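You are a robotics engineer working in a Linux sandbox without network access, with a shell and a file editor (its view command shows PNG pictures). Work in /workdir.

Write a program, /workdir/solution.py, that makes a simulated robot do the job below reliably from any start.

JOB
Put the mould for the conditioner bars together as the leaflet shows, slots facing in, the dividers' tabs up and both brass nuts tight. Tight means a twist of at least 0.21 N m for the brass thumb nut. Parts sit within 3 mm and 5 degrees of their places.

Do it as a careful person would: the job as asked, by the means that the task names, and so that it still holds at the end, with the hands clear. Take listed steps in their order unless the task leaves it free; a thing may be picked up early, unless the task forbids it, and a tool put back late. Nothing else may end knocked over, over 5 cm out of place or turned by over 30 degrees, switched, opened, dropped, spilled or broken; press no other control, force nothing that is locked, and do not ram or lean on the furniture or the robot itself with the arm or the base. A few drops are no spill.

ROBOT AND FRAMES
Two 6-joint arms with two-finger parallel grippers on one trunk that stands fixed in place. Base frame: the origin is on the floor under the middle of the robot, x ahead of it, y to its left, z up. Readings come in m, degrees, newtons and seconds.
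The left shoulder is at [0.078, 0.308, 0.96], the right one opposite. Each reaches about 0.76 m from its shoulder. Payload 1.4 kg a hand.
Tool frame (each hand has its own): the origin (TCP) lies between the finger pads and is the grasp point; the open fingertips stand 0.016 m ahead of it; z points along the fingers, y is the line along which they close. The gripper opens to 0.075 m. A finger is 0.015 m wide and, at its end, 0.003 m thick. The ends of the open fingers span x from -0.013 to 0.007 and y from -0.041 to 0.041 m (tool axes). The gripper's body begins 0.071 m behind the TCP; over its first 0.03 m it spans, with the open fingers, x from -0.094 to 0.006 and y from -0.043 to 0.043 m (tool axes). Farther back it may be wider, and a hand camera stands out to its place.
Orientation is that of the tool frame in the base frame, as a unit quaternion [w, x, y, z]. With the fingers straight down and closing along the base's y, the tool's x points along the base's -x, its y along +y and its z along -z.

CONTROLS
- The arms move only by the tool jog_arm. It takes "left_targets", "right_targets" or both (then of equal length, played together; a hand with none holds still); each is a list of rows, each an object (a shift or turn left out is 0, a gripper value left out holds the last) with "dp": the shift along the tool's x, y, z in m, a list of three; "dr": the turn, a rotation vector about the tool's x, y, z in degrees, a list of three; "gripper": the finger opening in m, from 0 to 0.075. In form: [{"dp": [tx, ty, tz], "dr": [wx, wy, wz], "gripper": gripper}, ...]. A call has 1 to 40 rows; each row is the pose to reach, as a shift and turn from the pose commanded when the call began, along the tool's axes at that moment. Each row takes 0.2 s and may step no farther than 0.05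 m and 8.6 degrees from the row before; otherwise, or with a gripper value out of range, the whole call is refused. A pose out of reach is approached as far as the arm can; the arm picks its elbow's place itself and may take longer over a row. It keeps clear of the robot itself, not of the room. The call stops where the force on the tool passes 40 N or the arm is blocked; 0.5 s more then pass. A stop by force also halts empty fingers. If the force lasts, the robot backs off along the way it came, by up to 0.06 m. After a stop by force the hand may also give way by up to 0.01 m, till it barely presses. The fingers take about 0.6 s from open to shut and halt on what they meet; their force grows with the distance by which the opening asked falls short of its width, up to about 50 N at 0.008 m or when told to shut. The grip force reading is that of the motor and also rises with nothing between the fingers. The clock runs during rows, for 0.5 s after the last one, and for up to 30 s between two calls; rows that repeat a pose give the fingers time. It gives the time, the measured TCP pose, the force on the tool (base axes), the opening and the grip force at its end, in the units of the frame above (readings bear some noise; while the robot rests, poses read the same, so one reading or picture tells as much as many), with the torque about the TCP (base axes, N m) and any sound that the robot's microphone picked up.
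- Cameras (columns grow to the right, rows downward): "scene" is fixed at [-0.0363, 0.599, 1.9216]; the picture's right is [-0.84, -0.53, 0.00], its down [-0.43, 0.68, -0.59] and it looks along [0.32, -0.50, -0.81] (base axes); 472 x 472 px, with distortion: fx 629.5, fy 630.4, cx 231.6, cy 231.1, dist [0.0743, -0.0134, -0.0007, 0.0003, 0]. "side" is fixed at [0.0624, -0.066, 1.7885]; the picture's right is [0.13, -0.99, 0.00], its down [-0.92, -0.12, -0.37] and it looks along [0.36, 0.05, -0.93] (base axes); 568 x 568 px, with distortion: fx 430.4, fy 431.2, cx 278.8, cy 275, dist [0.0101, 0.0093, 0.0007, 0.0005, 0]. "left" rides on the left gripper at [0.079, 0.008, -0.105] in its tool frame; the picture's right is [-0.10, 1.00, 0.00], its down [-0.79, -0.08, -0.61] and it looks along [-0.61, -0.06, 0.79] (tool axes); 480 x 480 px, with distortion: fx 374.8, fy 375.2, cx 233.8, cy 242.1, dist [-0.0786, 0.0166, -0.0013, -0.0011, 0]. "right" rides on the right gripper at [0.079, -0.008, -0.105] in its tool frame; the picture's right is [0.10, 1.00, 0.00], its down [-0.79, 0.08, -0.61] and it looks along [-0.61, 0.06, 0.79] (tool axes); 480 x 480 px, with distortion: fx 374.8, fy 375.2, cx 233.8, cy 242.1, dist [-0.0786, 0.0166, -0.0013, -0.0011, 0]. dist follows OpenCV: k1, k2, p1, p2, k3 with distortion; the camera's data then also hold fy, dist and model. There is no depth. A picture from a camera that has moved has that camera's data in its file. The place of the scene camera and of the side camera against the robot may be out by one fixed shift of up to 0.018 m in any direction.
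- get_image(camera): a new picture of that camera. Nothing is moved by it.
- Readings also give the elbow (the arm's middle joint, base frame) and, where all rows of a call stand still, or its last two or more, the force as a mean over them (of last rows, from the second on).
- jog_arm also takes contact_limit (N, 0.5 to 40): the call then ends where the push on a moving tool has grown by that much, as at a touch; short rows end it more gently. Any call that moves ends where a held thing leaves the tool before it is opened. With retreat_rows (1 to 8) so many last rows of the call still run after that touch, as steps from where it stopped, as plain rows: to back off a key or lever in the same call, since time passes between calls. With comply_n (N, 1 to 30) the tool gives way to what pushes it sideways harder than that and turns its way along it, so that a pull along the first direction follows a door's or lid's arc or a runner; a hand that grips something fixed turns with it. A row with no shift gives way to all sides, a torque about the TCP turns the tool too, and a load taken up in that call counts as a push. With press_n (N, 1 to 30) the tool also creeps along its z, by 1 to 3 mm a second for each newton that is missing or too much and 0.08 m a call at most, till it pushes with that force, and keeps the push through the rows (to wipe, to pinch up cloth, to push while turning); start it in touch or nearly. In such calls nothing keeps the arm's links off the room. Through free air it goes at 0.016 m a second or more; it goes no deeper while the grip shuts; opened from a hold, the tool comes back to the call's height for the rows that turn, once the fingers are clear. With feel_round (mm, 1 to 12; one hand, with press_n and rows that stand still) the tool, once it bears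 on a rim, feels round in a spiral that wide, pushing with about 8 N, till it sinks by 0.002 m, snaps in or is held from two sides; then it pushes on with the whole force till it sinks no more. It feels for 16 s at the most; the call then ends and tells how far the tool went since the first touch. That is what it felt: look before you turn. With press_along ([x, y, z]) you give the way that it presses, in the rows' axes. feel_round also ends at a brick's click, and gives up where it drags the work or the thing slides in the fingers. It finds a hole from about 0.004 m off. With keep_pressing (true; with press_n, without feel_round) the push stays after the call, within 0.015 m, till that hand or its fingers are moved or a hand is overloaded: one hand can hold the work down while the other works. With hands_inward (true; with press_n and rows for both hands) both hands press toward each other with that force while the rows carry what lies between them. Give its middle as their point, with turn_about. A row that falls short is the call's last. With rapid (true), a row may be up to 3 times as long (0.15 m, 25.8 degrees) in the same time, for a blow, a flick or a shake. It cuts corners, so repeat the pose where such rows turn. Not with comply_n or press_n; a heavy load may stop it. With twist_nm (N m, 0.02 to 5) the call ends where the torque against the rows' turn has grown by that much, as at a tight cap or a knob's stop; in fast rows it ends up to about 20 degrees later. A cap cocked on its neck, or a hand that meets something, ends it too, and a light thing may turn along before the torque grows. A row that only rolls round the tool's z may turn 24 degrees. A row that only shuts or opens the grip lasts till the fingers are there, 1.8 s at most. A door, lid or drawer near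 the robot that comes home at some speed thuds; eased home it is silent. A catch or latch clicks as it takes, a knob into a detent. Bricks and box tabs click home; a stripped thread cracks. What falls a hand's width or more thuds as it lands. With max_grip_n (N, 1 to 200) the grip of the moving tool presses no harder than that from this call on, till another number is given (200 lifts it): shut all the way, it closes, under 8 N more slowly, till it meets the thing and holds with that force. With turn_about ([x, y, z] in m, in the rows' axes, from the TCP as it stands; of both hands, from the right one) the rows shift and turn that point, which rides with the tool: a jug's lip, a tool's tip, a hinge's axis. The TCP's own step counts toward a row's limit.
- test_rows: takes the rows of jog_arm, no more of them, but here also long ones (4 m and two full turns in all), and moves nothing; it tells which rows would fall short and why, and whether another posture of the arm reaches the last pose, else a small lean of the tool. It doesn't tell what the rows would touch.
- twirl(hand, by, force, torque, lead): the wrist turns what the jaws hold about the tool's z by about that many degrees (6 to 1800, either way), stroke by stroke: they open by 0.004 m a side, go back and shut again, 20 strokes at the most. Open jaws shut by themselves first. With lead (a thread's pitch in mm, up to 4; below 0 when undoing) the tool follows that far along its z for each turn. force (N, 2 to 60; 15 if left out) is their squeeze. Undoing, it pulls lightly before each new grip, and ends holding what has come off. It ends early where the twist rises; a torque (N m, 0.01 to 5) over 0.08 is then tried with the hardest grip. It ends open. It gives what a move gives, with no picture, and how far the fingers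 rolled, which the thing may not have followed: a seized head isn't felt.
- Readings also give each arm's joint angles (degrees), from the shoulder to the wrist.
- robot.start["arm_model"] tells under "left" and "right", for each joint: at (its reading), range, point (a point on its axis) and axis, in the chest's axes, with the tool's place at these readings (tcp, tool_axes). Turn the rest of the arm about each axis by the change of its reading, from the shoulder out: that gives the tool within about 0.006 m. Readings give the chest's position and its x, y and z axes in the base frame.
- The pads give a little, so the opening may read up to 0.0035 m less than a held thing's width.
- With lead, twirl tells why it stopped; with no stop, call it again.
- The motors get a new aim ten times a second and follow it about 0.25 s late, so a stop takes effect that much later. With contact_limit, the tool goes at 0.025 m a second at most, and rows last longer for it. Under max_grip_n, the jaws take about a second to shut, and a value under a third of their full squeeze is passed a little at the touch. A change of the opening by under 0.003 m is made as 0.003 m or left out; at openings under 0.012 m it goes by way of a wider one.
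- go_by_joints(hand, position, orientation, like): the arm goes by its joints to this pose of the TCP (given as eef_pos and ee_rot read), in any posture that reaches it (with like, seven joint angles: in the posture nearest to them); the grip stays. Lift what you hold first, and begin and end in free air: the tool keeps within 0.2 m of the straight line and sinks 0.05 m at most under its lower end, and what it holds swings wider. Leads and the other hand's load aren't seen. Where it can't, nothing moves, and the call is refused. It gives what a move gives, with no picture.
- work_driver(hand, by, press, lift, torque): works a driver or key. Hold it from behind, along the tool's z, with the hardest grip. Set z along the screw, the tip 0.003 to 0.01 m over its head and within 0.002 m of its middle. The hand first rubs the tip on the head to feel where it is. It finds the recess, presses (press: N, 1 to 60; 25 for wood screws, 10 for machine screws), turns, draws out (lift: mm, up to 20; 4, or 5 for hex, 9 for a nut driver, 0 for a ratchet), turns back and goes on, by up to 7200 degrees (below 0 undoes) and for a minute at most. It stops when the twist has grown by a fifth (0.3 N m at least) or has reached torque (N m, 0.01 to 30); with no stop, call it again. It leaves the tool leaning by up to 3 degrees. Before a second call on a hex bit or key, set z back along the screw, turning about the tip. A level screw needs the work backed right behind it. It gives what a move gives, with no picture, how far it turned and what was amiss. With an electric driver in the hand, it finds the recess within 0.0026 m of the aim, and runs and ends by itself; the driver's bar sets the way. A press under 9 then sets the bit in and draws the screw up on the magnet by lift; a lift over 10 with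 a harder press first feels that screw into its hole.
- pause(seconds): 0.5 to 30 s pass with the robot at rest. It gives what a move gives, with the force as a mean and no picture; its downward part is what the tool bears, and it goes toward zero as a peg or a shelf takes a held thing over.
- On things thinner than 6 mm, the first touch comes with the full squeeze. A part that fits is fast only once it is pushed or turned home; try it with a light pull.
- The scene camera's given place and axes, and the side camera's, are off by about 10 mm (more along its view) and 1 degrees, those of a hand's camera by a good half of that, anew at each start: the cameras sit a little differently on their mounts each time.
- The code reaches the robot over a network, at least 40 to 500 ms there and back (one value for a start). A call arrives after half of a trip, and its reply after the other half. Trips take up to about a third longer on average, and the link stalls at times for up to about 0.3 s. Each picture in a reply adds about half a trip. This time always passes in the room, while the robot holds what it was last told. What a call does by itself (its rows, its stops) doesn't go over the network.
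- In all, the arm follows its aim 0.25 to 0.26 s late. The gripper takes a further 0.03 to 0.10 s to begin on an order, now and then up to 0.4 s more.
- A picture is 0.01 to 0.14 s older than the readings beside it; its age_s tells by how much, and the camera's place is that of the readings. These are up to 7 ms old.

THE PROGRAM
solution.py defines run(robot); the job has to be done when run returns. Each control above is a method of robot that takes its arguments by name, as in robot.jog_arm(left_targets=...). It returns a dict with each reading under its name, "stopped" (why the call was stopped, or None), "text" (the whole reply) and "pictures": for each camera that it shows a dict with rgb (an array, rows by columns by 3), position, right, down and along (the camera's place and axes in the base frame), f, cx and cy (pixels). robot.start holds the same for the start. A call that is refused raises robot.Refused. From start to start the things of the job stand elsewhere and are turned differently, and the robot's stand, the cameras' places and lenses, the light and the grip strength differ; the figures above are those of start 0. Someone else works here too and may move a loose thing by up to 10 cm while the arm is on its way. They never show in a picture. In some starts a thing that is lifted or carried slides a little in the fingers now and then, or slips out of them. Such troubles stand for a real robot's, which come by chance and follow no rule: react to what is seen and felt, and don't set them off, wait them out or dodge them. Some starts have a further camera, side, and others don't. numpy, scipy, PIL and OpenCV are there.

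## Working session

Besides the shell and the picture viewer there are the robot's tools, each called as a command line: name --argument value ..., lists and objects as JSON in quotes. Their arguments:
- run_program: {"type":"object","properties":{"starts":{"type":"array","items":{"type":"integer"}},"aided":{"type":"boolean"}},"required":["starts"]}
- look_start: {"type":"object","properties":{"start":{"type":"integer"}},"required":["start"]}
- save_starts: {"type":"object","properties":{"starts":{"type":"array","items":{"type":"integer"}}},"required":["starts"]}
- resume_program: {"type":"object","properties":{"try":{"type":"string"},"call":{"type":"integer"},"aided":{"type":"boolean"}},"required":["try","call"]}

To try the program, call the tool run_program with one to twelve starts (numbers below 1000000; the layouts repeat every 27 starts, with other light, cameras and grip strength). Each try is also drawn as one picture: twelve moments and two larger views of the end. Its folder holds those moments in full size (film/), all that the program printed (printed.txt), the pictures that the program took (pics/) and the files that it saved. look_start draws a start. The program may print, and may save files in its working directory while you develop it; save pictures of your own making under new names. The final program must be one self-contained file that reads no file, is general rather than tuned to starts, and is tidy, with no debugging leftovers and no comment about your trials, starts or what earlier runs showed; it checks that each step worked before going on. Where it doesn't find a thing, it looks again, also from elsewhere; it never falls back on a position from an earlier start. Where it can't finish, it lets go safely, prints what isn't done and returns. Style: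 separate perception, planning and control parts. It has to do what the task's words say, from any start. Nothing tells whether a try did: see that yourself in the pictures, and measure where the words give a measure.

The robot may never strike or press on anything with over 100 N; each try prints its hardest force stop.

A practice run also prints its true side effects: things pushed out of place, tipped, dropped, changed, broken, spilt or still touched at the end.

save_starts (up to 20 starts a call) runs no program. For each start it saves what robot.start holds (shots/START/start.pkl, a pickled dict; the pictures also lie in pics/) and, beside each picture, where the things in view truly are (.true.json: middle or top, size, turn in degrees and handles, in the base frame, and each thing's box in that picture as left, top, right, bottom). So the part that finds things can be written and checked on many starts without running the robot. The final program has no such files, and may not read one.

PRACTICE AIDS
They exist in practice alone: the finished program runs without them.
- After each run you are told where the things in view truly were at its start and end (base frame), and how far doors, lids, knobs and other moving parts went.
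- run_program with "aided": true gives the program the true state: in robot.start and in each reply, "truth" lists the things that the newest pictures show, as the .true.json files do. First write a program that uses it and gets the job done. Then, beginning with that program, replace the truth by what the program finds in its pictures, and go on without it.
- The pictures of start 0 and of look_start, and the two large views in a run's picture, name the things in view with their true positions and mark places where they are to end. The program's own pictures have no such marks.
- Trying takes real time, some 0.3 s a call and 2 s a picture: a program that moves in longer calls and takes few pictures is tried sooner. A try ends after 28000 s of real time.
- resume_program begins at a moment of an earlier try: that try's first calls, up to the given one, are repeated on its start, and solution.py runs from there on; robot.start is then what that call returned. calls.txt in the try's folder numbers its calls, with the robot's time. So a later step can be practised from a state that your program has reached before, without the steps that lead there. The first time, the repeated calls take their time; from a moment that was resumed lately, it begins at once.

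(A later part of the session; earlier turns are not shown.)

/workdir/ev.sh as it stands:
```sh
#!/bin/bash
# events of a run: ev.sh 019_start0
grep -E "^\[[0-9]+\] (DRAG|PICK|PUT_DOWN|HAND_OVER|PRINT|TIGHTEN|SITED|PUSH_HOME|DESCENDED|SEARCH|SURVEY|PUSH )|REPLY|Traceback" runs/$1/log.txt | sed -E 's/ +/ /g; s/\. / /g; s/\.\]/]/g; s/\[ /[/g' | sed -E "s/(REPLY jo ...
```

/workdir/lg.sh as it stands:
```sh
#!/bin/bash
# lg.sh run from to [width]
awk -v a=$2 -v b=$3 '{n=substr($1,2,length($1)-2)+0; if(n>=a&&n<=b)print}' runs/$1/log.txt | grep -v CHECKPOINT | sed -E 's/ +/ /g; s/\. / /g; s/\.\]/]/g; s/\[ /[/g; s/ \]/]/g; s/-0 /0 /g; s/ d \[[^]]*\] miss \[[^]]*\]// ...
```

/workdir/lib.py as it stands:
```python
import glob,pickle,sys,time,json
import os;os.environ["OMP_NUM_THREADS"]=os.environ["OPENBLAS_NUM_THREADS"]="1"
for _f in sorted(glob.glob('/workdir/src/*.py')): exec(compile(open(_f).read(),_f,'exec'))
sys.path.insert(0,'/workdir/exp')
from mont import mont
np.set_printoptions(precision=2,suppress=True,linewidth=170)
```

```bash
cd /workdir; ./lg.sh 021_start17 200 233 210; cat ck.py
```

```text
[200] LOOK_ROUND t=404 [464 -54 792]
[200] sight base True n221 e0.90 col1.00 con0.08 s1.6 shift [1.2 1.5 -0.1] [0.2 0 0.1] est-true [-2.3 -0.1 1] yaw 0.7 tilt 0/0
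[200] sight side True n164 e0.90 col0.96 con0.71 s2.4 shift [-0.5 0.2 0.4] [-0.1 -0.3 0.1] est-true [-2 0.6 0.5] yaw 0.7 tilt 0/0
[200] sight side True n236 e0.84 col0.78 con0.69 s1.9 shift [-0.4 -0.1 0.4] [0 -0.1 -0] est-true [-2 0.9 0.2] yaw 0.7 tilt 0/0
[200] sight end wall True n 54 e0.98 col0.99 con0.70 s1.5 shift [-0.9 0.3 1.4] [-0.1 -1.2 0.1] est-true [-3 1 1.5] yaw 0.6 tilt 1/0
[200] TAKE t=404 
[200] PICK t=404 divider right c[0 0 58] tilt 10 lean 0 open 27 at [426 -345 748]
[201] follow r [-1.5 0 -1.1] [0.1 0 -0.3] F [-1.0, -0.3, -1.3] w 0.0273
[202] sight divider True n 85 e0.84 col1.00 con0.82 s1.1 shift [-0.7 0.9 0.7] [-0.2 0.1 0] est-true [-1.3 -1.2 1.2] yaw 0.7 tilt 1/0
[202] settle [0.7 1 2.4] [-0.3 0 0.1] -> [0.7 1 2.4] [-0.3 0 0.1] 0.7
[203] follow r [-0.1 -0.2 -0.3] [-0.1 0.2 -0.2] F [0.4, 0.1, 0.2] w 0.0273
[203] settle [0.1 0.2 0.3] [0.1 -0.2 0.2] -> [0.1 0.2 0.3] [0.1 -0.2 0.2] 0.2
[204] grip 0.0 -> 0.0025 26.0 moved [0 0.4 0.1] [0.1 0 0.1]
[205] follow r [1.8 -1.2 4.4] [0.1 -0.7 -0.3] F [0.3, -0.1, 0.0] w 0.0025
[206] sight divider True n 60 e0.89 col0.94 con0.67 s2.8 shift [-5.1 1 0.8] [0.8 -8.2 1.2] est-true [-11.1 -0.3 0.1] yaw 1.7 tilt 9/1
[206] LEAVE t=416 
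[206] PUSH_HOME t=416 divider right c[0 0 58] tilt 2 lean 0 open 8 at [440 -175 769] seat [-48 0]
[207] follow r [0 0.7 0.3] [0 0 0.3] F [-1.3, -0.1, -0.8] w 0.0025
[208] sight divider True n 64 e0.81 col0.89 con0.61 s1.5 shift [-0.4 0.3 0.1] [-1 -5.5 0.2] est-true [-15.4 2.5 1.9] yaw 1.2 tilt 6/8
[208] sight base True n166 e0.82 col0.86 con0.77 s1.9 shift [1 -0.6 -1.2] [-0.1 0.1 -0.1] est-true [-1.8 -0.1 1] yaw 0.6 tilt 0/0
[208] sight side True n198 e0.77 col0.79 con0.75 s1.8 shift [0 -0.6 0] [0 -0.1 0.2] est-true [-1.5 0 0.4] yaw 0.8 tilt 0/0
[208] sight side True n237 e0.81 col0.70 con0.44 s1.9 shift [0 -0.5 0.3] [0 0 -0] est-true [-1.3 0.1 0.2] yaw 0.7 tilt 0/0
[209] follow r [0.9 1.4 1.9] [0.1 -0.5 0.2] F [-1.6, -0.5, 0.3] w 0.0025
[210] sight base True n200 e0.90 col0.74 con0.24 s1.9 shift [-1.1 -0.7 -1.6] [-0.1 0.3 -0] est-true [-1.9 -0.6 0.9] yaw 0.7 tilt 0/0
[210] sight side True n209 e0.73 col0.93 con0.78 s1.6 shift [0 0 0.6] [0 -0.1 0.1] est-true [-1.5 -0.5 0.4] yaw 0.8 tilt 1/0
[210] sight side True n238 e0.80 col0.71 con0.46 s2.1 shift [-0.2 -0.2 0.6] [0 0 -0] est-true [-1.5 -0.6 0.2] yaw 0.7 tilt 0/0
[210] sight divider True n 65 e0.80 col0.88 con0.55 s0.9 shift [-0.1 0 -0.7] [0.1 0.6 -0] est-true [-15.3 2.7 2.7] yaw 1.4 tilt 1/12
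[211] follow r [-1.1 1 0.2] [-0.1 0.1 0.1] F [-1.3, -0.7, -0.5] w 0.0025
[212] follow r [0.2 0.2 0.1] [0 -0.1 0] F [-2.8, 0.0, -0.6] w 0.0025
[212] settle [-1.6 -2 -0] [-0.3 -0.3 -0.3] -> [-0.4 -0.3 0] [0.7 -0.4 -0.2] 0.8
[213] sight base True n197 e0.91 col0.55 con0.20 s2.0 shift [-0.7 0.9 -0.8] [0 0.1 0.2] est-true [-2.1 0.1 0.9] yaw 0.9 tilt 0/0
[213] sight side True n205 e0.71 col0.94 con0.80 s2.0 shift [0 0.1 0.7] [0 -0.1 0.1] est-true [-1.7 -0.1 0.4] yaw 1.0 tilt 1/0
[213] sight side True n237 e0.84 col0.73 con0.46 s1.9 shift [-0.2 0 0.4] [0 0 0] est-true [-1.8 0.4 0.3] yaw 1.0 tilt 0/0
[213] sight divider True n 65 e0.79 col0.89 con0.60 s0.6 shift [-0.1 0 0.5] [0 0 0] est-true [-15.1 3.7 3] yaw 1.3 tilt 1/12
[214] follow r [-1.4 -0.8 0.1] [-0.3 0.3 -0.1] F [-2.9, -2.4, -1.8] w 0.0025
[215] follow r [0.4 -0.2 -0] [0 -0.1 -0.1] F [-1.3, -0.9, 0.1] w 0.0025
[216] follow r [0.1 0.1 -0] [0 -0.1 -0.3] F [0.3, 0.3, -0.1] w 0.0025
[216] settle [-1.7 0.4 0] [0.6 -0.2 -0] -> [-0.6 -0.2 -0] [0.4 -0.4 0.1] 0.7
[216] DESCEND t=430 
[217] follow r [3.9 1 14.2] [0.5 -2 -0] F [1.9, -0.2, 5.3] w 0.0025
[218] follow r [2.5 0.1 15.8] [0.3 -1.2 0.2] F [3.7, 1.9, 6.6] w 0.0025
[218] DESCENDED False [3.7 0.4 53.5] [0.3 -1.2 0.2]
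[219] follow r [0 0.1 0.6] [0 0 0] F [3.4, 0.6, 0.8] w 0.0025
[220] follow r [1.2 0.4 3.6] [0.2 -0.3 0] F [2.7, 1.3, 0.6] w 0.0025
[221] sight divider True n 65 e0.83 col0.90 con0.59 s0.5 shift [-0.5 0.1 -0.7] [0.2 0.8 0.2] est-true [-15.3 4.4 0.4] yaw 2.2 tilt 4/7
[221] sight base True n179 e0.88 col0.63 con0.75 s1.9 shift [-0.1 0.3 -1.5] [-0.1 0.2 -0] est-true [-1.6 0.7 0.9] yaw 0.9 tilt 0/0
[221] sight side True n197 e0.80 col0.75 con0.77 s1.3 shift [0 0 0.4] [0 -0.2 0] est-true [-1.4 0.3 0.4] yaw 1.0 tilt 1/0
[221] sight side True n236 e0.82 col0.66 con0.43 s1.4 shift [-0.1 0 0.4] [0 0 -0] est-true [-1.3 0.9 0.3] yaw 0.9 tilt 0/0
[222] follow r [-0.5 0.5 -0.5] [0 0 0.1] F [-1.7, 0.0, -0.4] w 0.0025
[223] sight base True n198 e0.94 col0.72 con0.79 s2.2 shift [-0.7 -2 -1.5] [-0.1 0.2 -0.2] est-true [-1.5 -0.4 0.9] yaw 0.7 tilt 0/0
[223] sight side True n214 e0.74 col0.87 con0.79 s1.9 shift [0.1 0.3 0.7] [0 0 -0.1] est-true [-1 -0.5 0.4] yaw 0.8 tilt 1/0
[223] sight side True n239 e0.84 col0.70 con0.44 s2.1 shift [-0.2 0 0.5] [0 0.1 -0] est-true [-1.3 -0.4 0.4] yaw 0.7 tilt 0/0
[223] sight divider True n 64 e0.82 col0.88 con0.56 s0.5 shift [0.4 0 -0.1] [0 0.1 -0] est-true [-14.5 2.6 1.7] yaw 1.6 tilt 1/10
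[224] follow r [-0.7 0.2 -0.1] [0 0.1 -0] F [-3.1, -0.1, -0.9] w 0.0025
[224] settle [-0.7 -1.8 -0] [-0.1 0.1 -0.5] -> [0.7 -0.2 0] [0.5 -0.1 -0] 0.8
[225] sight base True n221 e0.94 col0.55 con0.59 s1.8 shift [-0.7 -0.2 -0.9] [0 0.2 0.1] est-true [-1.5 -0.3 0.9] yaw 0.8 tilt 0/0
[225] sight side True n227 e0.74 col0.85 con0.77 s1.4 shift [0 0.2 0.5] [0 -0.1 -0] est-true [-1.2 -0.6 0.4] yaw 0.9 tilt 1/0
[225] sight side True n237 e0.86 col0.71 con0.42 s1.7 shift [-0.1 0 0.4] [0 -0.1 -0] est-true [-1.5 -0.3 0.4] yaw 0.8 tilt 0/0
[225] sight divider True n 63 e0.80 col0.89 con0.60 s0.5 shift [0.2 0 0.3] [0 -0.2 -0] est-true [-14.9 2.6 2.1] yaw 2.2 tilt 1/10
[225] settle [0.7 -0.4 0] [0.5 0 -0] -> [0.7 -0.4 0] [0.5 0 -0] 0.9
[225] DESCEND t=441 
[226] follow r [3.4 1 13] [0.4 -1.8 -0] F [1.4, 1.1, 4.9] w 0.0025
[227] follow r [0.8 0.7 15.2] [0.2 -0.9 0.2] F [3.0, 1.0, 7.2] w 0.0025
[228] follow r [0.8 1 15.2] [0.3 -1 -0.4] F [3.4, 0.6, 7.1] w 0.0025
[229] follow r [0.5 0.4 15.1] [0.3 -1 0.5] F [2.1, 0.9, 6.1] w 0.0025
[230] follow r [2.3 0.4 14.8] [0.4 -1.4 0.2] F [-1.0, -0.7, 5.0] w 0.0025
[231] follow r [1.3 1.2 14.8] [0.6 -1.1 -0.3] F [0.2, -0.1, 6.3] w 0.0025
[232] follow r [1.5 1 14.8] [0.6 -1.2 -0.1] F [0.3, 0.7, 6.3] w 0.0025
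[232] DESCENDED False [2.7 1.6 52.5] [0.6 -1.2 -0.1]
[233] follow r [2.2 0.8 1.7] [0.2 -0.4 -0] F [2.6, 0.6, 0.6] w 0.0025
from lib import *
exec(open('/workdir/exp/harness.py').read())
class R: 
    n=0;truth=None
_ROBOT[0]=R();_LOG[0]=sys.stdout
SH={s.name:s for s in (BASE,SIDE,WALL,DIVIDER,BAR,NUT,HOLDER,PALM)}
def ov(run,n,scale=1.5,draw=True):
    shot,placed=_U(open(f'/workdir/runs/{run}/ov/{n:03d}.pkl','rb')).load()
    pic=Picture(shot,'left',None,None,0,None,np.median(np.vstack([white_samples(shot['rgb']),[(.04,-.1)]]),0));placed=[(FINGERS[i] if s=='finger' else SH[s],f) for s,i,f in placed]
    im=(255*(pic.rgb[...,::-1]/255)**.75).astype('u1');im=cv2.resize(im,None,fx=scale,fy=scale,interpolation=cv2.INTER_CUBIC)
    for i,(s,f) in enumerate(placed):
        if length(f[:3,3])>.45 or not draw: continue
        for u in trace(pic,s,f,placed[:i]+placed[i+1:],most=400).pixels: cv2.circle(im,tuple(np.rint(((u+.5)*scale-.5)*16).astype(int)),11,(0,255,0),-1,cv2.LINE_AA,4)
    cv2.putText(im,str(n),(5,20),0,.7,(0,255,255),2)
    return im,pic,placed
def ovs(run,ns,cols=3,scale=1.,file='/workdir/v/a.png',draw=True):
    ims=[ov(run,n,scale,draw)[0] for n in ns];ims+=[0*ims[0]]*(-len(ims)%cols)
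    cv2.imwrite(file,np.vstack([np.hstack(ims[i:i+cols]) for i in range(0,len(ims),cols)]))
if __name__=='__main__':
    ns=list(map(int,sys.argv[2:]));ovs(sys.argv[1],ns,min(len(ns),2 if len(ns) in(2,4) else 3),{1:2,2:1.4,4:1.2}.get(len(ns),1))
```

```bash
cd /workdir && for s in 7 9 14 13 25; do echo "=== $s"; ./ev.sh 021_start$s 130 | grep -v "PUSH_HOME\|DRAG\|SURVEY" | uniq -f1 | head -19; done
```

```text
=== 7
[65] SITED [568 -56 -2]
[65] PICK t=149 side left c[-12 0 42] tilt 49 lean 30 open 53 at [653 165 749]
[75] PRINT Trying again: the side can't be made out in the fingers.
[78] PRINT Trying again: the side has slid in the fingers.
[93] DESCENDED True [0.6 -0.7 1.4] [-0.4 -0.1 -0 ]
[96] PICK t=207 side left c[12 0 42] tilt 42 lean 38 open 56 at [710 183 748]
[106] PUT_DOWN t=236 left c[12 0 42] tilt 20 lean 0 open 38 at [560 132 748]
[113] PICK t=261 side right c[-36 0 42] tilt 40 lean 0 open 38 at [556 135 748]
[138] DESCENDED True [-0.9 -0.4 1 ] [0 -0.1 0 ]
[141] PICK t=307 end wall right c[0 0 38] tilt 45 lean 0 open 34 at [687 -439 748]
[170] DESCENDED True [-0.5 0.9 1.4] [0.3 0.2 0 ]
[173] PRINT Trying again: the end wall can't be taken where it is.
[174] SEARCH t=370 end wall
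[182] PRINT Trying again: the end wall can't be taken where it is.
[182] SEARCH t=389 end wall
[190] PRINT Trying again: the end wall can't be taken where it is.
[190] SEARCH t=415 end wall
[198] PRINT Trying again: the end wall can't be taken where it is.
[198] SEARCH t=442 end wall
=== 9
[131] SITED [510 -197 108]
[131] PICK t=296 side left c[-36 0 42] tilt 40 lean 0 open 38 at [593 176 749]
[157] DESCENDED False [-1 -0 3.8] [-0.2 0.1 -0 ]
[177] DESCENDED True [-1.5 0.4 0.8] [0.2 0.4 -0.2]
[180] PICK t=381 side left c[12 0 42] tilt 41 lean -30 open 53 at [667 135 749]
[191] PUT_DOWN t=411 left c[12 0 42] tilt 30 lean 0 open 38 at [532 22 748]
[199] PICK t=436 side right c[12 0 42] tilt 30 lean 0 open 38 at [530 23 748]
[210] PUT_DOWN t=461 right c[12 0 42] tilt 30 lean 0 open 38 at [528 -383 740]
[217] PICK t=486 side right c[-12 0 42] tilt 20 lean 0 open 38 at [528 -384 740]
[233] DESCENDED True [-0.5 0.2 -0 ] [-0 0 -0.2]
[236] PICK t=515 end wall right c[0 0 38] tilt 40 lean 20 open 44 at [641 -511 748]
[246] PRINT Trying again: the end wall slipped out of the fingers.
[247] SEARCH t=535 end wall
[255] PICK t=550 end wall right c[0 0 38] tilt 46 lean -10 open 39 at [634 -581 748]
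[275] DESCENDED True [2.6 0.9 2.3] [0.3 -0.4 -0.2]
[282] PRINT Trying again: the end wall can't be taken where it is.
[282] SEARCH t=602 end wall
[290] PRINT Trying again: the end wall can't be taken where it is.
[290] SEARCH t=634 end wall
=== 14
[115] SITED [497 -210 65]
[115] PICK t=288 side left c[-30 0 28] tilt 1 lean 0 open 75 at [367 132 758]
[124] HAND_OVER t=327 left c[-30 0 28] tilt 27 lean 0 open 75 at [339 66 865] -> right c[36 0 42] tilt 63 lean 0 open 38 at [339 6
[147] DESCENDED True [0.1 -2.1 1.7] [-0.1 -0 -0.1]
[150] PICK t=398 side left c[-12 0 42] tilt 41 lean -30 open 53 at [672 89 749]
[163] PUT_DOWN t=436 left c[-12 0 42] tilt 30 lean 0 open 38 at [452 73 748]
[165] PRINT Trying again: the side can't be made out in the fingers.
[166] PUT_DOWN t=457 left c[-12 0 42] tilt 30 lean 0 open 38 at [458 68 748]
[168] PRINT Trying again: the side can't be made out in the fingers.
[169] PUT_DOWN t=473 left c[-12 0 42] tilt 30 lean 0 open 38 at [442 75 748]
[176] PICK t=494 side right c[12 0 42] tilt 22 lean 10 open 43 at [439 77 749]
[196] DESCENDED True [1 -0.3 1.6] [0.1 -0.4 -0 ]
[199] PICK t=541 end wall right c[0 0 38] tilt 32 lean 10 open 39 at [636 -472 748]
[222] DESCENDED True [-0.6 -0.4 1.6] [0.1 0.2 0.1]
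[225] PICK t=588 end wall right c[0 0 38] tilt 42 lean 30 open 49 at [631 -542 749]
[233] PRINT Trying again: the end wall wasn't gripped squarely.
[233] SEARCH t=606 end wall
[241] PRINT Trying again: the end wall can't be taken where it is.
[241] SEARCH t=626 end wall
=== 13
[69] SITED [446 -137 -3]
[69] PICK t=161 side left c[12 0 42] tilt 30 lean 0 open 38 at [467 229 749]
[92] DESCENDED True [-0.4 0.6 2.2] [-0 -0 0]
[95] PUSH t=212 side left c[-31 0 7] tilt 40 lean 0 open 60 at [644 203 740] by [-50 -6 0]
[105] SEARCH t=244 side
[113] PRINT Trying again: the side can't be taken where it is.
[113] SEARCH t=260 side
[121] PRINT Trying again: the side can't be taken where it is.
[121] SEARCH t=305 side
[129] PRINT Trying again: the side can't be taken where it is.
[129] SEARCH t=352 side
[137] PRINT Trying again: the side can't be taken where it is.
[137] SEARCH t=394 side
[145] PRINT Trying again: the side can't be taken where it is.
[145] SEARCH t=437 side
[153] PRINT Trying again: the side can't be taken where it is.
[153] SEARCH t=475 side
[161] PRINT Trying again: the side can't be taken where it is.
[161] SEARCH t=513 side
=== 25
[164] SITED [487 -32 79]
[164] PICK t=384 side left c[12 0 42] tilt 28 lean 20 open 48 at [647 283 750]
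[186] DESCENDED True [0 2.1 0.6] [0.2 -0 -0 ]
[189] PICK t=432 side left c[-12 0 42] tilt 53 lean 46 open 60 at [744 266 749]
[198] PRINT Trying again: the side wasn't gripped squarely.
[199] SEARCH t=467 side
[207] PRINT Trying again: the side can't be taken where it is.
[207] SEARCH t=484 side
[215] PRINT Trying again: the side can't be taken where it is.
[215] SEARCH t=528 side
[223] PRINT Trying again: the side can't be taken where it is.
[223] SEARCH t=571 side
[231] PRINT Trying again: the side can't be taken where it is.
[231] SEARCH t=612 side
[239] PRINT Trying again: the side can't be taken where it is.
[239] SEARCH t=655 side
[247] PRINT Trying again: the side can't be taken where it is.
[247] SEARCH t=700 side
[255] PRINT Trying again: the side can't be taken where it is.
```

```bash
cd /workdir && python3 ck.py 021_start17 202 206 208 213; sed -n '/    def fit(/,$p' src/d_estimate.py
```

```text
    def fit(self, picture, body, attempts=1):
        """Fits a part to a picture, without changing the estimate."""
        frame, jacobian = self.relative(picture, body)
        return fit_shape(picture, body.shape, frame, self._prior(jacobian),
                         self.scenery(picture, body), attempts)

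    def fit_fingers(self, picture):
        frame, jacobian = self.relative(picture, None)
        return fit_outline(picture, "dark", lambda at: trace_fingers(picture, at), frame,
                           self._prior(jacobian))

    def accept(self, picture, body, fit):
        """Takes a fit into the estimate."""
        frame, jacobian = self.relative(picture, body)
        prior = self._prior(jacobian)
        gain = self.covariance @ jacobian.T @ np.linalg.inv(prior)
        target = twisted(frame, jacobian @ gain @ twist_between(frame, fit.frame))
        self._correct(gain @ twist_between(frame, fit.frame))
        self._correct(gain @ twist_between(self.relative(picture, body)[0], target))
        posterior = np.linalg.solve(np.eye(6) + prior @ fit.information, prior)
        self.covariance -= gain @ (prior - posterior) @ gain.T
        self.covariance = (self.covariance + self.covariance.T) / 2
```

View /workdir/v/a.png

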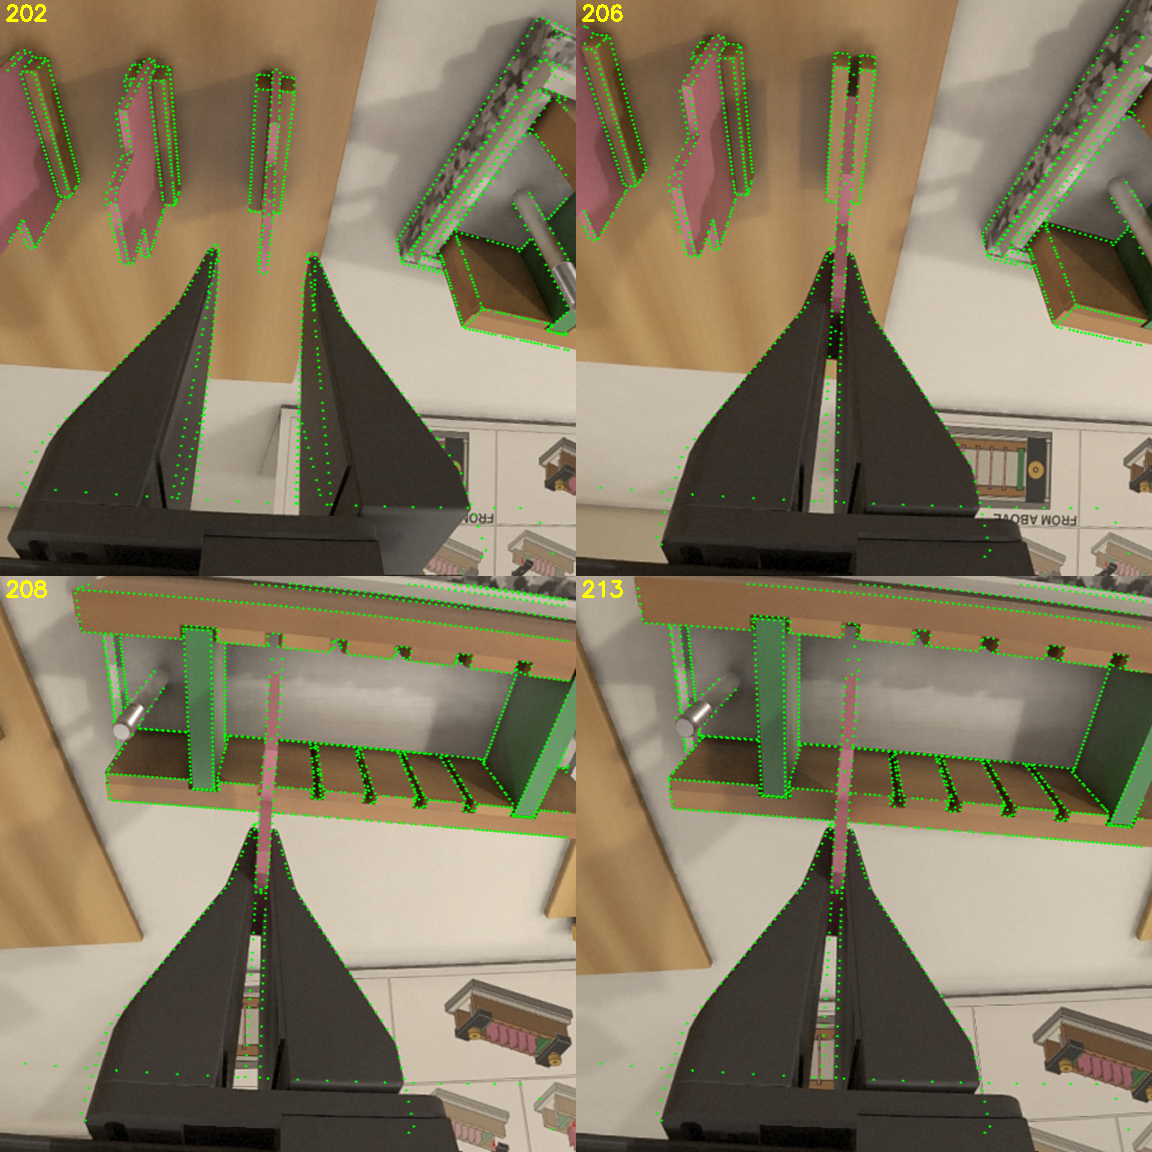

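```bash
cd /workdir && sed -n '/^def cast/,$p' src/c_picture.py; sed -n '/^class Shape/,/^def block/p' src/b_shapes.py; sed -n '/^def wall_shape/,/^def bar_shape/p' src/b_shapes.py
```

```text
def cast(placed, rays):
    """For rays from the origin, the range to the first solid and that solid's material.

    placed lists shapes with their poses in the frame of the rays.
    """
    ranges = np.full(len(rays), np.inf)
    materials = np.full(len(rays), "", dtype="U8")
    for shape, frame in placed:
        eye = -frame[:3, 3] @ frame[:3, :3]
        local = rays @ frame[:3, :3]
        for solid in shape.solids:
            reach = length(solid.centre - eye) ** 2 - solid.radius ** 2
            near = np.flatnonzero(local @ (solid.centre - eye) > (np.sqrt(reach) if reach > 0 else -1))
            if not len(near):
                continue
            slope = local[near] @ solid.planes[:, :3].T + 1e-12
            crossing = -(solid.planes[:, :3] @ eye + solid.planes[:, 3]) / slope
            enter = np.where(slope < 0, crossing, -np.inf).max(1)
            leave = np.where(slope > 0, crossing, np.inf).min(1)
            hit = (enter < leave) & (enter > 0) & (enter < ranges[near])
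            ranges[near[hit]], materials[near[hit]] = enter[hit], solid.material
    return ranges, materials


# ======================================================================================
# Perception: fitting a shape to a picture
# ======================================================================================

@dataclass
class Outline:
    """The visible edge points of a shape in a picture."""
    pixels: np.ndarray
    normals: np.ndarray
    motion: np.ndarray      # pixels per unit of the shape's twist, in the camera's axes
    inward: np.ndarray      # +1 or -1 where only that side is of the shape's material, else 0


@dataclass
class Fit:
    frame: np.ndarray           # the shape's pose in the camera's frame
    information: np.ndarray     # inverse covariance that the picture adds to that pose
    count: int                  # edge points in sight
    edges: float                # share of them that lie on an edge of the picture
    contrast: float             # how well the outline parts the shape's colour from others
    surprise: float             # distance from the prior, in standard deviations
    colour: float = 0.0         # share of the visible faces that have the shape's colour


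def convincing(fit):
    """Whether a fit shows that the part is there."""
    return (fit is not None and fit.count >= 25 and fit.edges > 0.42 and fit.surprise < 5.5
            and fit.colour > (0.25 if fit.edges > 0.7 else 0.4))


def merit(fit):
    """How well a fit explains its picture, from about -0.5 to 1."""
    return (fit.edges + fit.colour + fit.contrast - 1.0) / 2 - 0.004 * fit.surprise ** 2


def most_telling(design, count):
    """Picks rows of a design matrix so that no direction is left to a few of them."""
    if len(design) <= count:
        return np.arange(len(design))
    scaled = design * np.repeat([3 * MM, 2 * DEG], 3)
    leverage = (scaled @ np.linalg.inv(scaled.T @ scaled / len(scaled) + np.eye(6)) * scaled).sum(1)
    chances = leverage + 0.1 * leverage.mean()
    for _ in range(3):
        chances = np.minimum(chances * count / chances.sum(), 1)
    return np.flatnonzero(np.diff(np.floor(np.cumsum(chances)), prepend=0))


def trace(picture, shape, frame, others, most=240):
    """The outline of a shape at a pose in the camera's frame, with others in the way."""
    turn = frame[:3, :3]
    points = carry(frame, shape.points)
    facing = [-(unit(points) * (normals @ turn.T)).sum(1)
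              for normals in (shape.normals_a, shape.normals_b)]
    bend = (shape.normals_a * shape.normals_b).sum(1)
    rounded = (bend > 0.9) & (bend < 0.9999)
    chosen = np.where(rounded, facing[0] * facing[1] < 0, np.maximum(*facing) > 0.06)
    chosen = np.flatnonzero(chosen & picture.shows(picture.project(points)))
    points = points[chosen]
    pixels = picture.project(points)
    per_metre = picture.pixels_per_metre(points)
    along = np.einsum("nij,nj->ni", per_metre, shape.tangents[chosen] @ turn.T)
    normals = unit(along[:, ::-1] * (1, -1))
    motion = np.concatenate([per_metre, np.cross((points - frame[:3, 3])[:, None], per_metre)], -1)
    design = np.einsum("ni,nij->nj", normals, motion)
    foreshortening = length(along) * points[:, 2] / picture.focal[0]
    keep = np.flatnonzero(foreshortening > (np.arange(len(points)) * 0.618034) % 1 * 0.8 + 0.1)
    keep = keep[most_telling(design[keep], 3 * most)]
    placed = others + [(shape, frame)]
    keep = keep[cast(placed, unit(points[keep]))[0] > length(points[keep]) - 0.8 * MM]
    keep = keep[most_telling(design[keep], most)]
    beside = pixels[keep] + np.array([2.5, -2.5])[:, None, None] * normals[keep]
    rays = picture.rays(beside).reshape(-1, 3)
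    own = (cast(placed, rays)[1] == shape.material).reshape(2, -1)
    covered = (cast(others, rays)[0].reshape(2, -1) < length(points[keep]) - 4 * MM).any(0)
    keep, own = keep[~covered], own[:, ~covered]
    return Outline(pixels[keep], normals[keep], motion[keep], own[0] * 1.0 - own[1])


def search(score, spread, rounds, count=700):
    """Maximises a score of whitened parameters, with a unit normal prior, by shrinking clouds.

    score takes the candidates and the present cloud's root covariance.
    """
    mean, root = np.zeros(len(spread)), spread
    for _ in range(rounds):
        cloud = mean + RANDOM.standard_normal((count, len(mean))) @ root.T
        cloud[0] = mean
        order = np.argsort((cloud ** 2).sum(1) / 2 - score(cloud, root))
        elite = cloud[order[:count // 25]]
        mean = cloud[order[0]]
        scatter = (elite - mean).T @ (elite - mean) / len(elite)
        root = np.linalg.cholesky(0.8 * scatter + 0.12 * root @ root.T)
    return mean


def align_by_colour(picture, material, outline, root, offset):
    """A coarse twist that lays the outline on the border of the material's colour."""
    border = np.flatnonzero(outline.inward)
    border = border[np.linspace(0, len(border) - 1, min(len(border), 90)).astype(int)]
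    motion = outline.motion[border] @ root
    inward = outline.normals[border] * outline.inward[border, None]
    pixels = outline.pixels[border] - motion @ offset
    layers = {width: blur(picture.tone(material), width) for width in (1, 2, 4, 8)}

    def score(cloud, cloud_root):
        stray = np.sqrt(((motion @ cloud_root) ** 2).sum((1, 2)).mean())
        width = max(w for w in layers if w <= max(stray / 3, 1))
        moved = pixels + np.einsum("nij,cj->cni", motion, cloud)
        step = (sample(layers[width], moved + (width + 1) * inward)
                - sample(layers[width], moved - (width + 1) * inward))
        return 120 * step.mean(1)

    return search(score, 1.4 * np.eye(6), 9)


def edge_profiles(picture, material, outline, reach):
    """Across each edge point, in half pixels: the picture's gradient, and the colour's step."""
    offsets = np.arange(-2 * reach - 4, 2 * reach + 5) / 2
    tangents = outline.normals[:, ::-1] * (1, -1)
    grid = (outline.pixels[:, None, None] + offsets[:, None, None] * outline.normals[:, None, None]
            + np.arange(-3, 3.1, 1.5)[:, None] * tangents[:, None, None])
    grid = np.clip(grid, 0, picture.size - 1)
    colours = sample(picture.rgb.astype(np.float32), grid).mean(2)
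    change = colours[:, 6:-2] - colours[:, 2:-6] + colours[:, 5:-3] - colours[:, 3:-5]
    grey = change.mean(2)
    gradient = np.sqrt(grey ** 2 + 0.5 * ((change - grey[..., None]) ** 2).sum(2)) / 1.5
    share = sample(picture.tone("shade" if material == "granite" else material), grid).mean(2)
    return gradient, (share[:, 8:] - share[:, :-8]) * outline.inward[:, None]


def align_by_edges(picture, material, outline, root, offset):
    """A twist, good to about a pixel, that lays the outline on the picture's edges."""
    motion = np.einsum("ni,nij->nj", outline.normals, outline.motion) @ root
    stray = np.sqrt((motion ** 2).sum(1)).max()
    reach = int(np.clip(3 * stray, 4, 16))
    gradient, step = edge_profiles(picture, material, outline, reach)
    response = gradient / (gradient + 14) + 0.6 * step
    response = np.pad(response - response.mean(1, keepdims=True), ((0, 0), (1, 1)))
    rows = np.arange(len(motion))

    def score(cloud, _):
        columns = np.rint(2 * ((cloud - offset) @ motion.T + reach)).astype(int) + 1
        return min(1.0, 120 / len(rows)) * response[
            rows, np.clip(columns, 0, response.shape[1] - 1)].sum(1)

    narrow = np.linalg.inv(np.eye(6) / 2 + motion.T @ motion / len(rows) / (reach / 2.5) ** 2)
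    return search(lambda cloud, r: score(cloud + offset, r) - cloud @ offset,
                  np.linalg.cholesky(narrow), 7) + offset


def nearest_edges(picture, material, outline):
    """For each edge point, the offset of the picture's edge near it and that edge's weight."""
    reach = 3
    gradient, step = edge_profiles(picture, material, outline, reach)
    offsets = np.arange(-2 * reach, 2 * reach + 1) / 2
    inner = gradient[:, 1:-1]
    peaks = (inner >= gradient[:, :-2]) & (inner > gradient[:, 2:])
    merit = peaks * np.sqrt(inner) * np.exp(-offsets[1:-1] ** 2 / 6) * (1 + step[:, 1:-1].clip(0))
    best = merit.argmax(1) + 1
    before, peak, after = (gradient[np.arange(len(best)), best + k] for k in (-1, 0, 1))
    fraction = np.clip((before - after) / np.minimum(2 * (before + after - 2 * peak), -1e-6), -1, 1)
    return offsets[best] + fraction / 2, (merit.max(1) > 0) * above(peak, 11, 7)


def colour_share(picture, shape, frame, others):
    """The share of a shape's visible area that has its material's colour.

    Where little of that material is in sight, the share tends to one half.
    """
    mask = silhouette(picture, [(shape, frame)]).astype(np.uint8)
    pixels = np.argwhere(cv2.erode(mask, np.ones((3, 3), np.uint8)))[:, ::-1]
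    pixels = pixels[RANDOM.permutation(len(pixels))[:400]]
    rays = picture.rays(pixels)
    ranges, materials = cast([(shape, frame)], rays)
    visible = cast(others, rays)[0] > ranges
    seen = pixels[visible & (materials == shape.material)]
    padding = max(0.1 * visible.sum() - len(seen), 1e-3)
    return (picture.tone(shape.material)[seen[:, 1], seen[:, 0]].sum() + padding / 2) / (len(seen) + padding)


def fit_outline(picture, material, tracer, frame, covariance):
    """Fits a pose, given its prior in the camera's frame and what traces the outline at a pose.

    Gives None if little of the outline shows.
    """
    root = np.linalg.cholesky(covariance)
    offset = np.zeros(6)
    outline = tracer(frame)
    for _ in range(2):
        if (np.count_nonzero(outline.inward) < 10
                or ((outline.motion @ root) ** 2).sum((1, 2)).mean() < 4 ** 2):
            break
        before, offset = offset, align_by_colour(picture, material, outline, root, offset)
        jump = length(outline.motion @ root @ (offset - before)).mean()
        outline = tracer(twisted(frame, root @ offset))
        if jump < 8:
            break
    if len(outline.pixels) < 12:
        return None
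    offset = align_by_edges(picture, material, outline, root, offset)
    for _ in range(2):
        outline = tracer(twisted(frame, root @ offset))
        if len(outline.pixels) < 12:
            return None
        motion = np.einsum("ni,nij->nj", outline.normals, outline.motion)
        misses, strengths = nearest_edges(picture, material, outline)
        design, wanted = motion @ root, misses + motion @ root @ offset
        for scale in (1.5, 1.0, 0.7, 0.7, 0.7):
            errors = wanted - design @ offset
            weights = strengths / (1 + (errors / scale) ** 2) ** 2
            weights *= min(1.0, 50 / max(weights.sum(), 1)) / 0.6 ** 2
            offset = np.linalg.solve(np.eye(6) + design.T * weights @ design,
                                     design.T * weights @ wanted)
    step = edge_profiles(picture, material, outline, 0)[1][:, 0]
    return Fit(twisted(frame, root @ offset), motion.T * weights @ motion, len(errors),
               edges=(strengths * (abs(errors) < 1.0)).mean(),
               contrast=step.sum() / max(np.count_nonzero(outline.inward), 1),
               surprise=length(offset))


def fit_shape(picture, shape, frame, covariance, others, attempts=1):
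    """The best of some fits; the search is random, and ends once it repeats its best answer."""
    fits = []
    for _ in range(attempts):
        fit = fit_outline(picture, shape.material, lambda at: trace(picture, shape, at, others),
                          frame, covariance)
        if fit is None:
            break
        fit.colour = colour_share(picture, shape, fit.frame, others)
        fits = sorted(fits + [fit], key=merit, reverse=True)
        if len(fits) > 1 and fits[0].edges > 0.6:
            gap = twist_between(fits[0].frame, fits[1].frame)
            if gap @ fits[0].information @ gap < 20:
                break
    return fits[0] if fits else None


def trace_fingers(picture, tool):
    """The silhouette of both fingers, for the tool's pose in the camera's frame."""
    points, tangents, inward = [], [], []
    for s in (-1, 1):
        corners = (FINGER_OUTLINE * MM + picture.opening / 2 * Y) * (1, s, 1)
        for start, end, count in zip(corners, corners[1:], (30, 5, 3, 16, 20)):
            points += [start + (end - start) * t for t in np.linspace(0, 1, count + 4)[2:-2]]
            tangents += [end - start] * count
            inward += [s] * count
    points = carry(tool, np.array(points))
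    pixels, per_metre = picture.project(points), picture.pixels_per_metre(points)
    along = np.einsum("nij,nj->ni", per_metre, np.array(tangents) @ tool[:3, :3].T)
    lever = points - tool[:3, 3]
    motion = np.concatenate([per_metre, np.cross(lever[:, None], per_metre)], -1)
    keep = picture.shows(pixels)
    return Outline(pixels[keep], unit(along[:, ::-1] * (1, -1))[keep], motion[keep],
                   -np.array(inward, float)[keep])
class Shape:
    """A union of solids, with points along its edges and on its faces.

    A hole is given as its centre, its radius and the sign of its face's normal along z.
    """

    def __init__(self, name, material, solids, holes=(), spacing=2 * MM):
        self.name, self.material, self.solids = name, material, solids
        self.corners = np.vstack([solid.corners for solid in solids])
        self.low, self.high = self.corners.min(0), self.corners.max(0)
        self.centre = (self.low + self.high) / 2
        self.radius = length(self.corners - self.centre).max()
        rows = [row for solid in solids for row in self._edge_points(solid, spacing)]
        for centre, radius, sign in holes:
            ring = turns(2, np.arange(0, 360, 20) * DEG)
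            rows.append(np.c_[(ring @ X * radius + centre) * MM, ring @ Y,
                              np.tile(sign * Z, (len(ring), 2))])
        self.points, self.tangents, self.normals_a, self.normals_b = np.split(
            np.vstack(rows), 4, axis=1)
        self.skin = self._skin_points(2 * spacing)

    def depth(self, points):
        return np.min([solid.depth(points) for solid in self.solids], axis=0)

    def _edge_points(self, solid, spacing):
        """Points on a solid's edges, without those where another solid continues it."""
        for start, end, normal_a, normal_b in solid.edges():
            count = int(length(end - start) / spacing + 0.3)
            if not count:
                continue
            points = start + np.outer((np.arange(count) + 0.5) / count, end - start)
            tangent = unit(end - start)
            angles = (np.arange(24) + 0.37) * 15 * DEG
            ring = 0.2 * MM * (np.outer(np.cos(angles), normal_a)
                               + np.outer(np.sin(angles), np.cross(tangent, normal_a)))
            around = points[:, None] + ring
            filled = (self.depth(around) < 0).sum(1)
            alike = np.any([other.depth(around) < 0 for other in self.solids
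                            if other.material == solid.material], axis=0).sum(1)
            own = (solid.depth(around) < 0).sum(1)
            keep = (filled < 24) & ((alike != 12) | (own == 12))
            yield np.c_[points, np.tile(np.r_[tangent, normal_a, normal_b], (count, 1))][keep]

    def _skin_points(self, spacing):
        """Points spread evenly over the outer faces."""
        triangles = np.vstack([solid.faces() for solid in self.solids])
        spans = triangles[:, 1:] - triangles[:, :1]
        areas = length(np.cross(spans[:, 0], spans[:, 1])) / 2
        count = int(areas.sum() / spacing ** 2) + 1
        chosen = np.searchsorted(np.cumsum(areas), (np.arange(count) + 0.5) / count * areas.sum())
        weights = np.outer(np.arange(count), [0.754877666, 0.569840291]) % 1
        weights = np.where(weights.sum(1, keepdims=True) > 1, 1 - weights, weights)
        points = triangles[chosen, 0] + np.einsum("nk,nkd->nd", weights, spans[chosen])
        return points[self.depth(points) > -0.01 * MM]


def block(xs, ys, zs):
def wall_shape():
    """Origin under the middle; x along its width."""
    return Shape("end wall", "green", [Solid(plate(5), "green")])


def divider_shape():
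    """Origin under the middle; x along its width; the tab points toward +z."""
    tab = block((-17, 17), (-1.5, 1.5), (47, 68)) + block((-14, 14), (-1.5, 1.5), (71,))
    return Shape("divider", "pink", [Solid(plate(1.5), "pink"), Solid(tab, "pink")])


def bar_shape():
```

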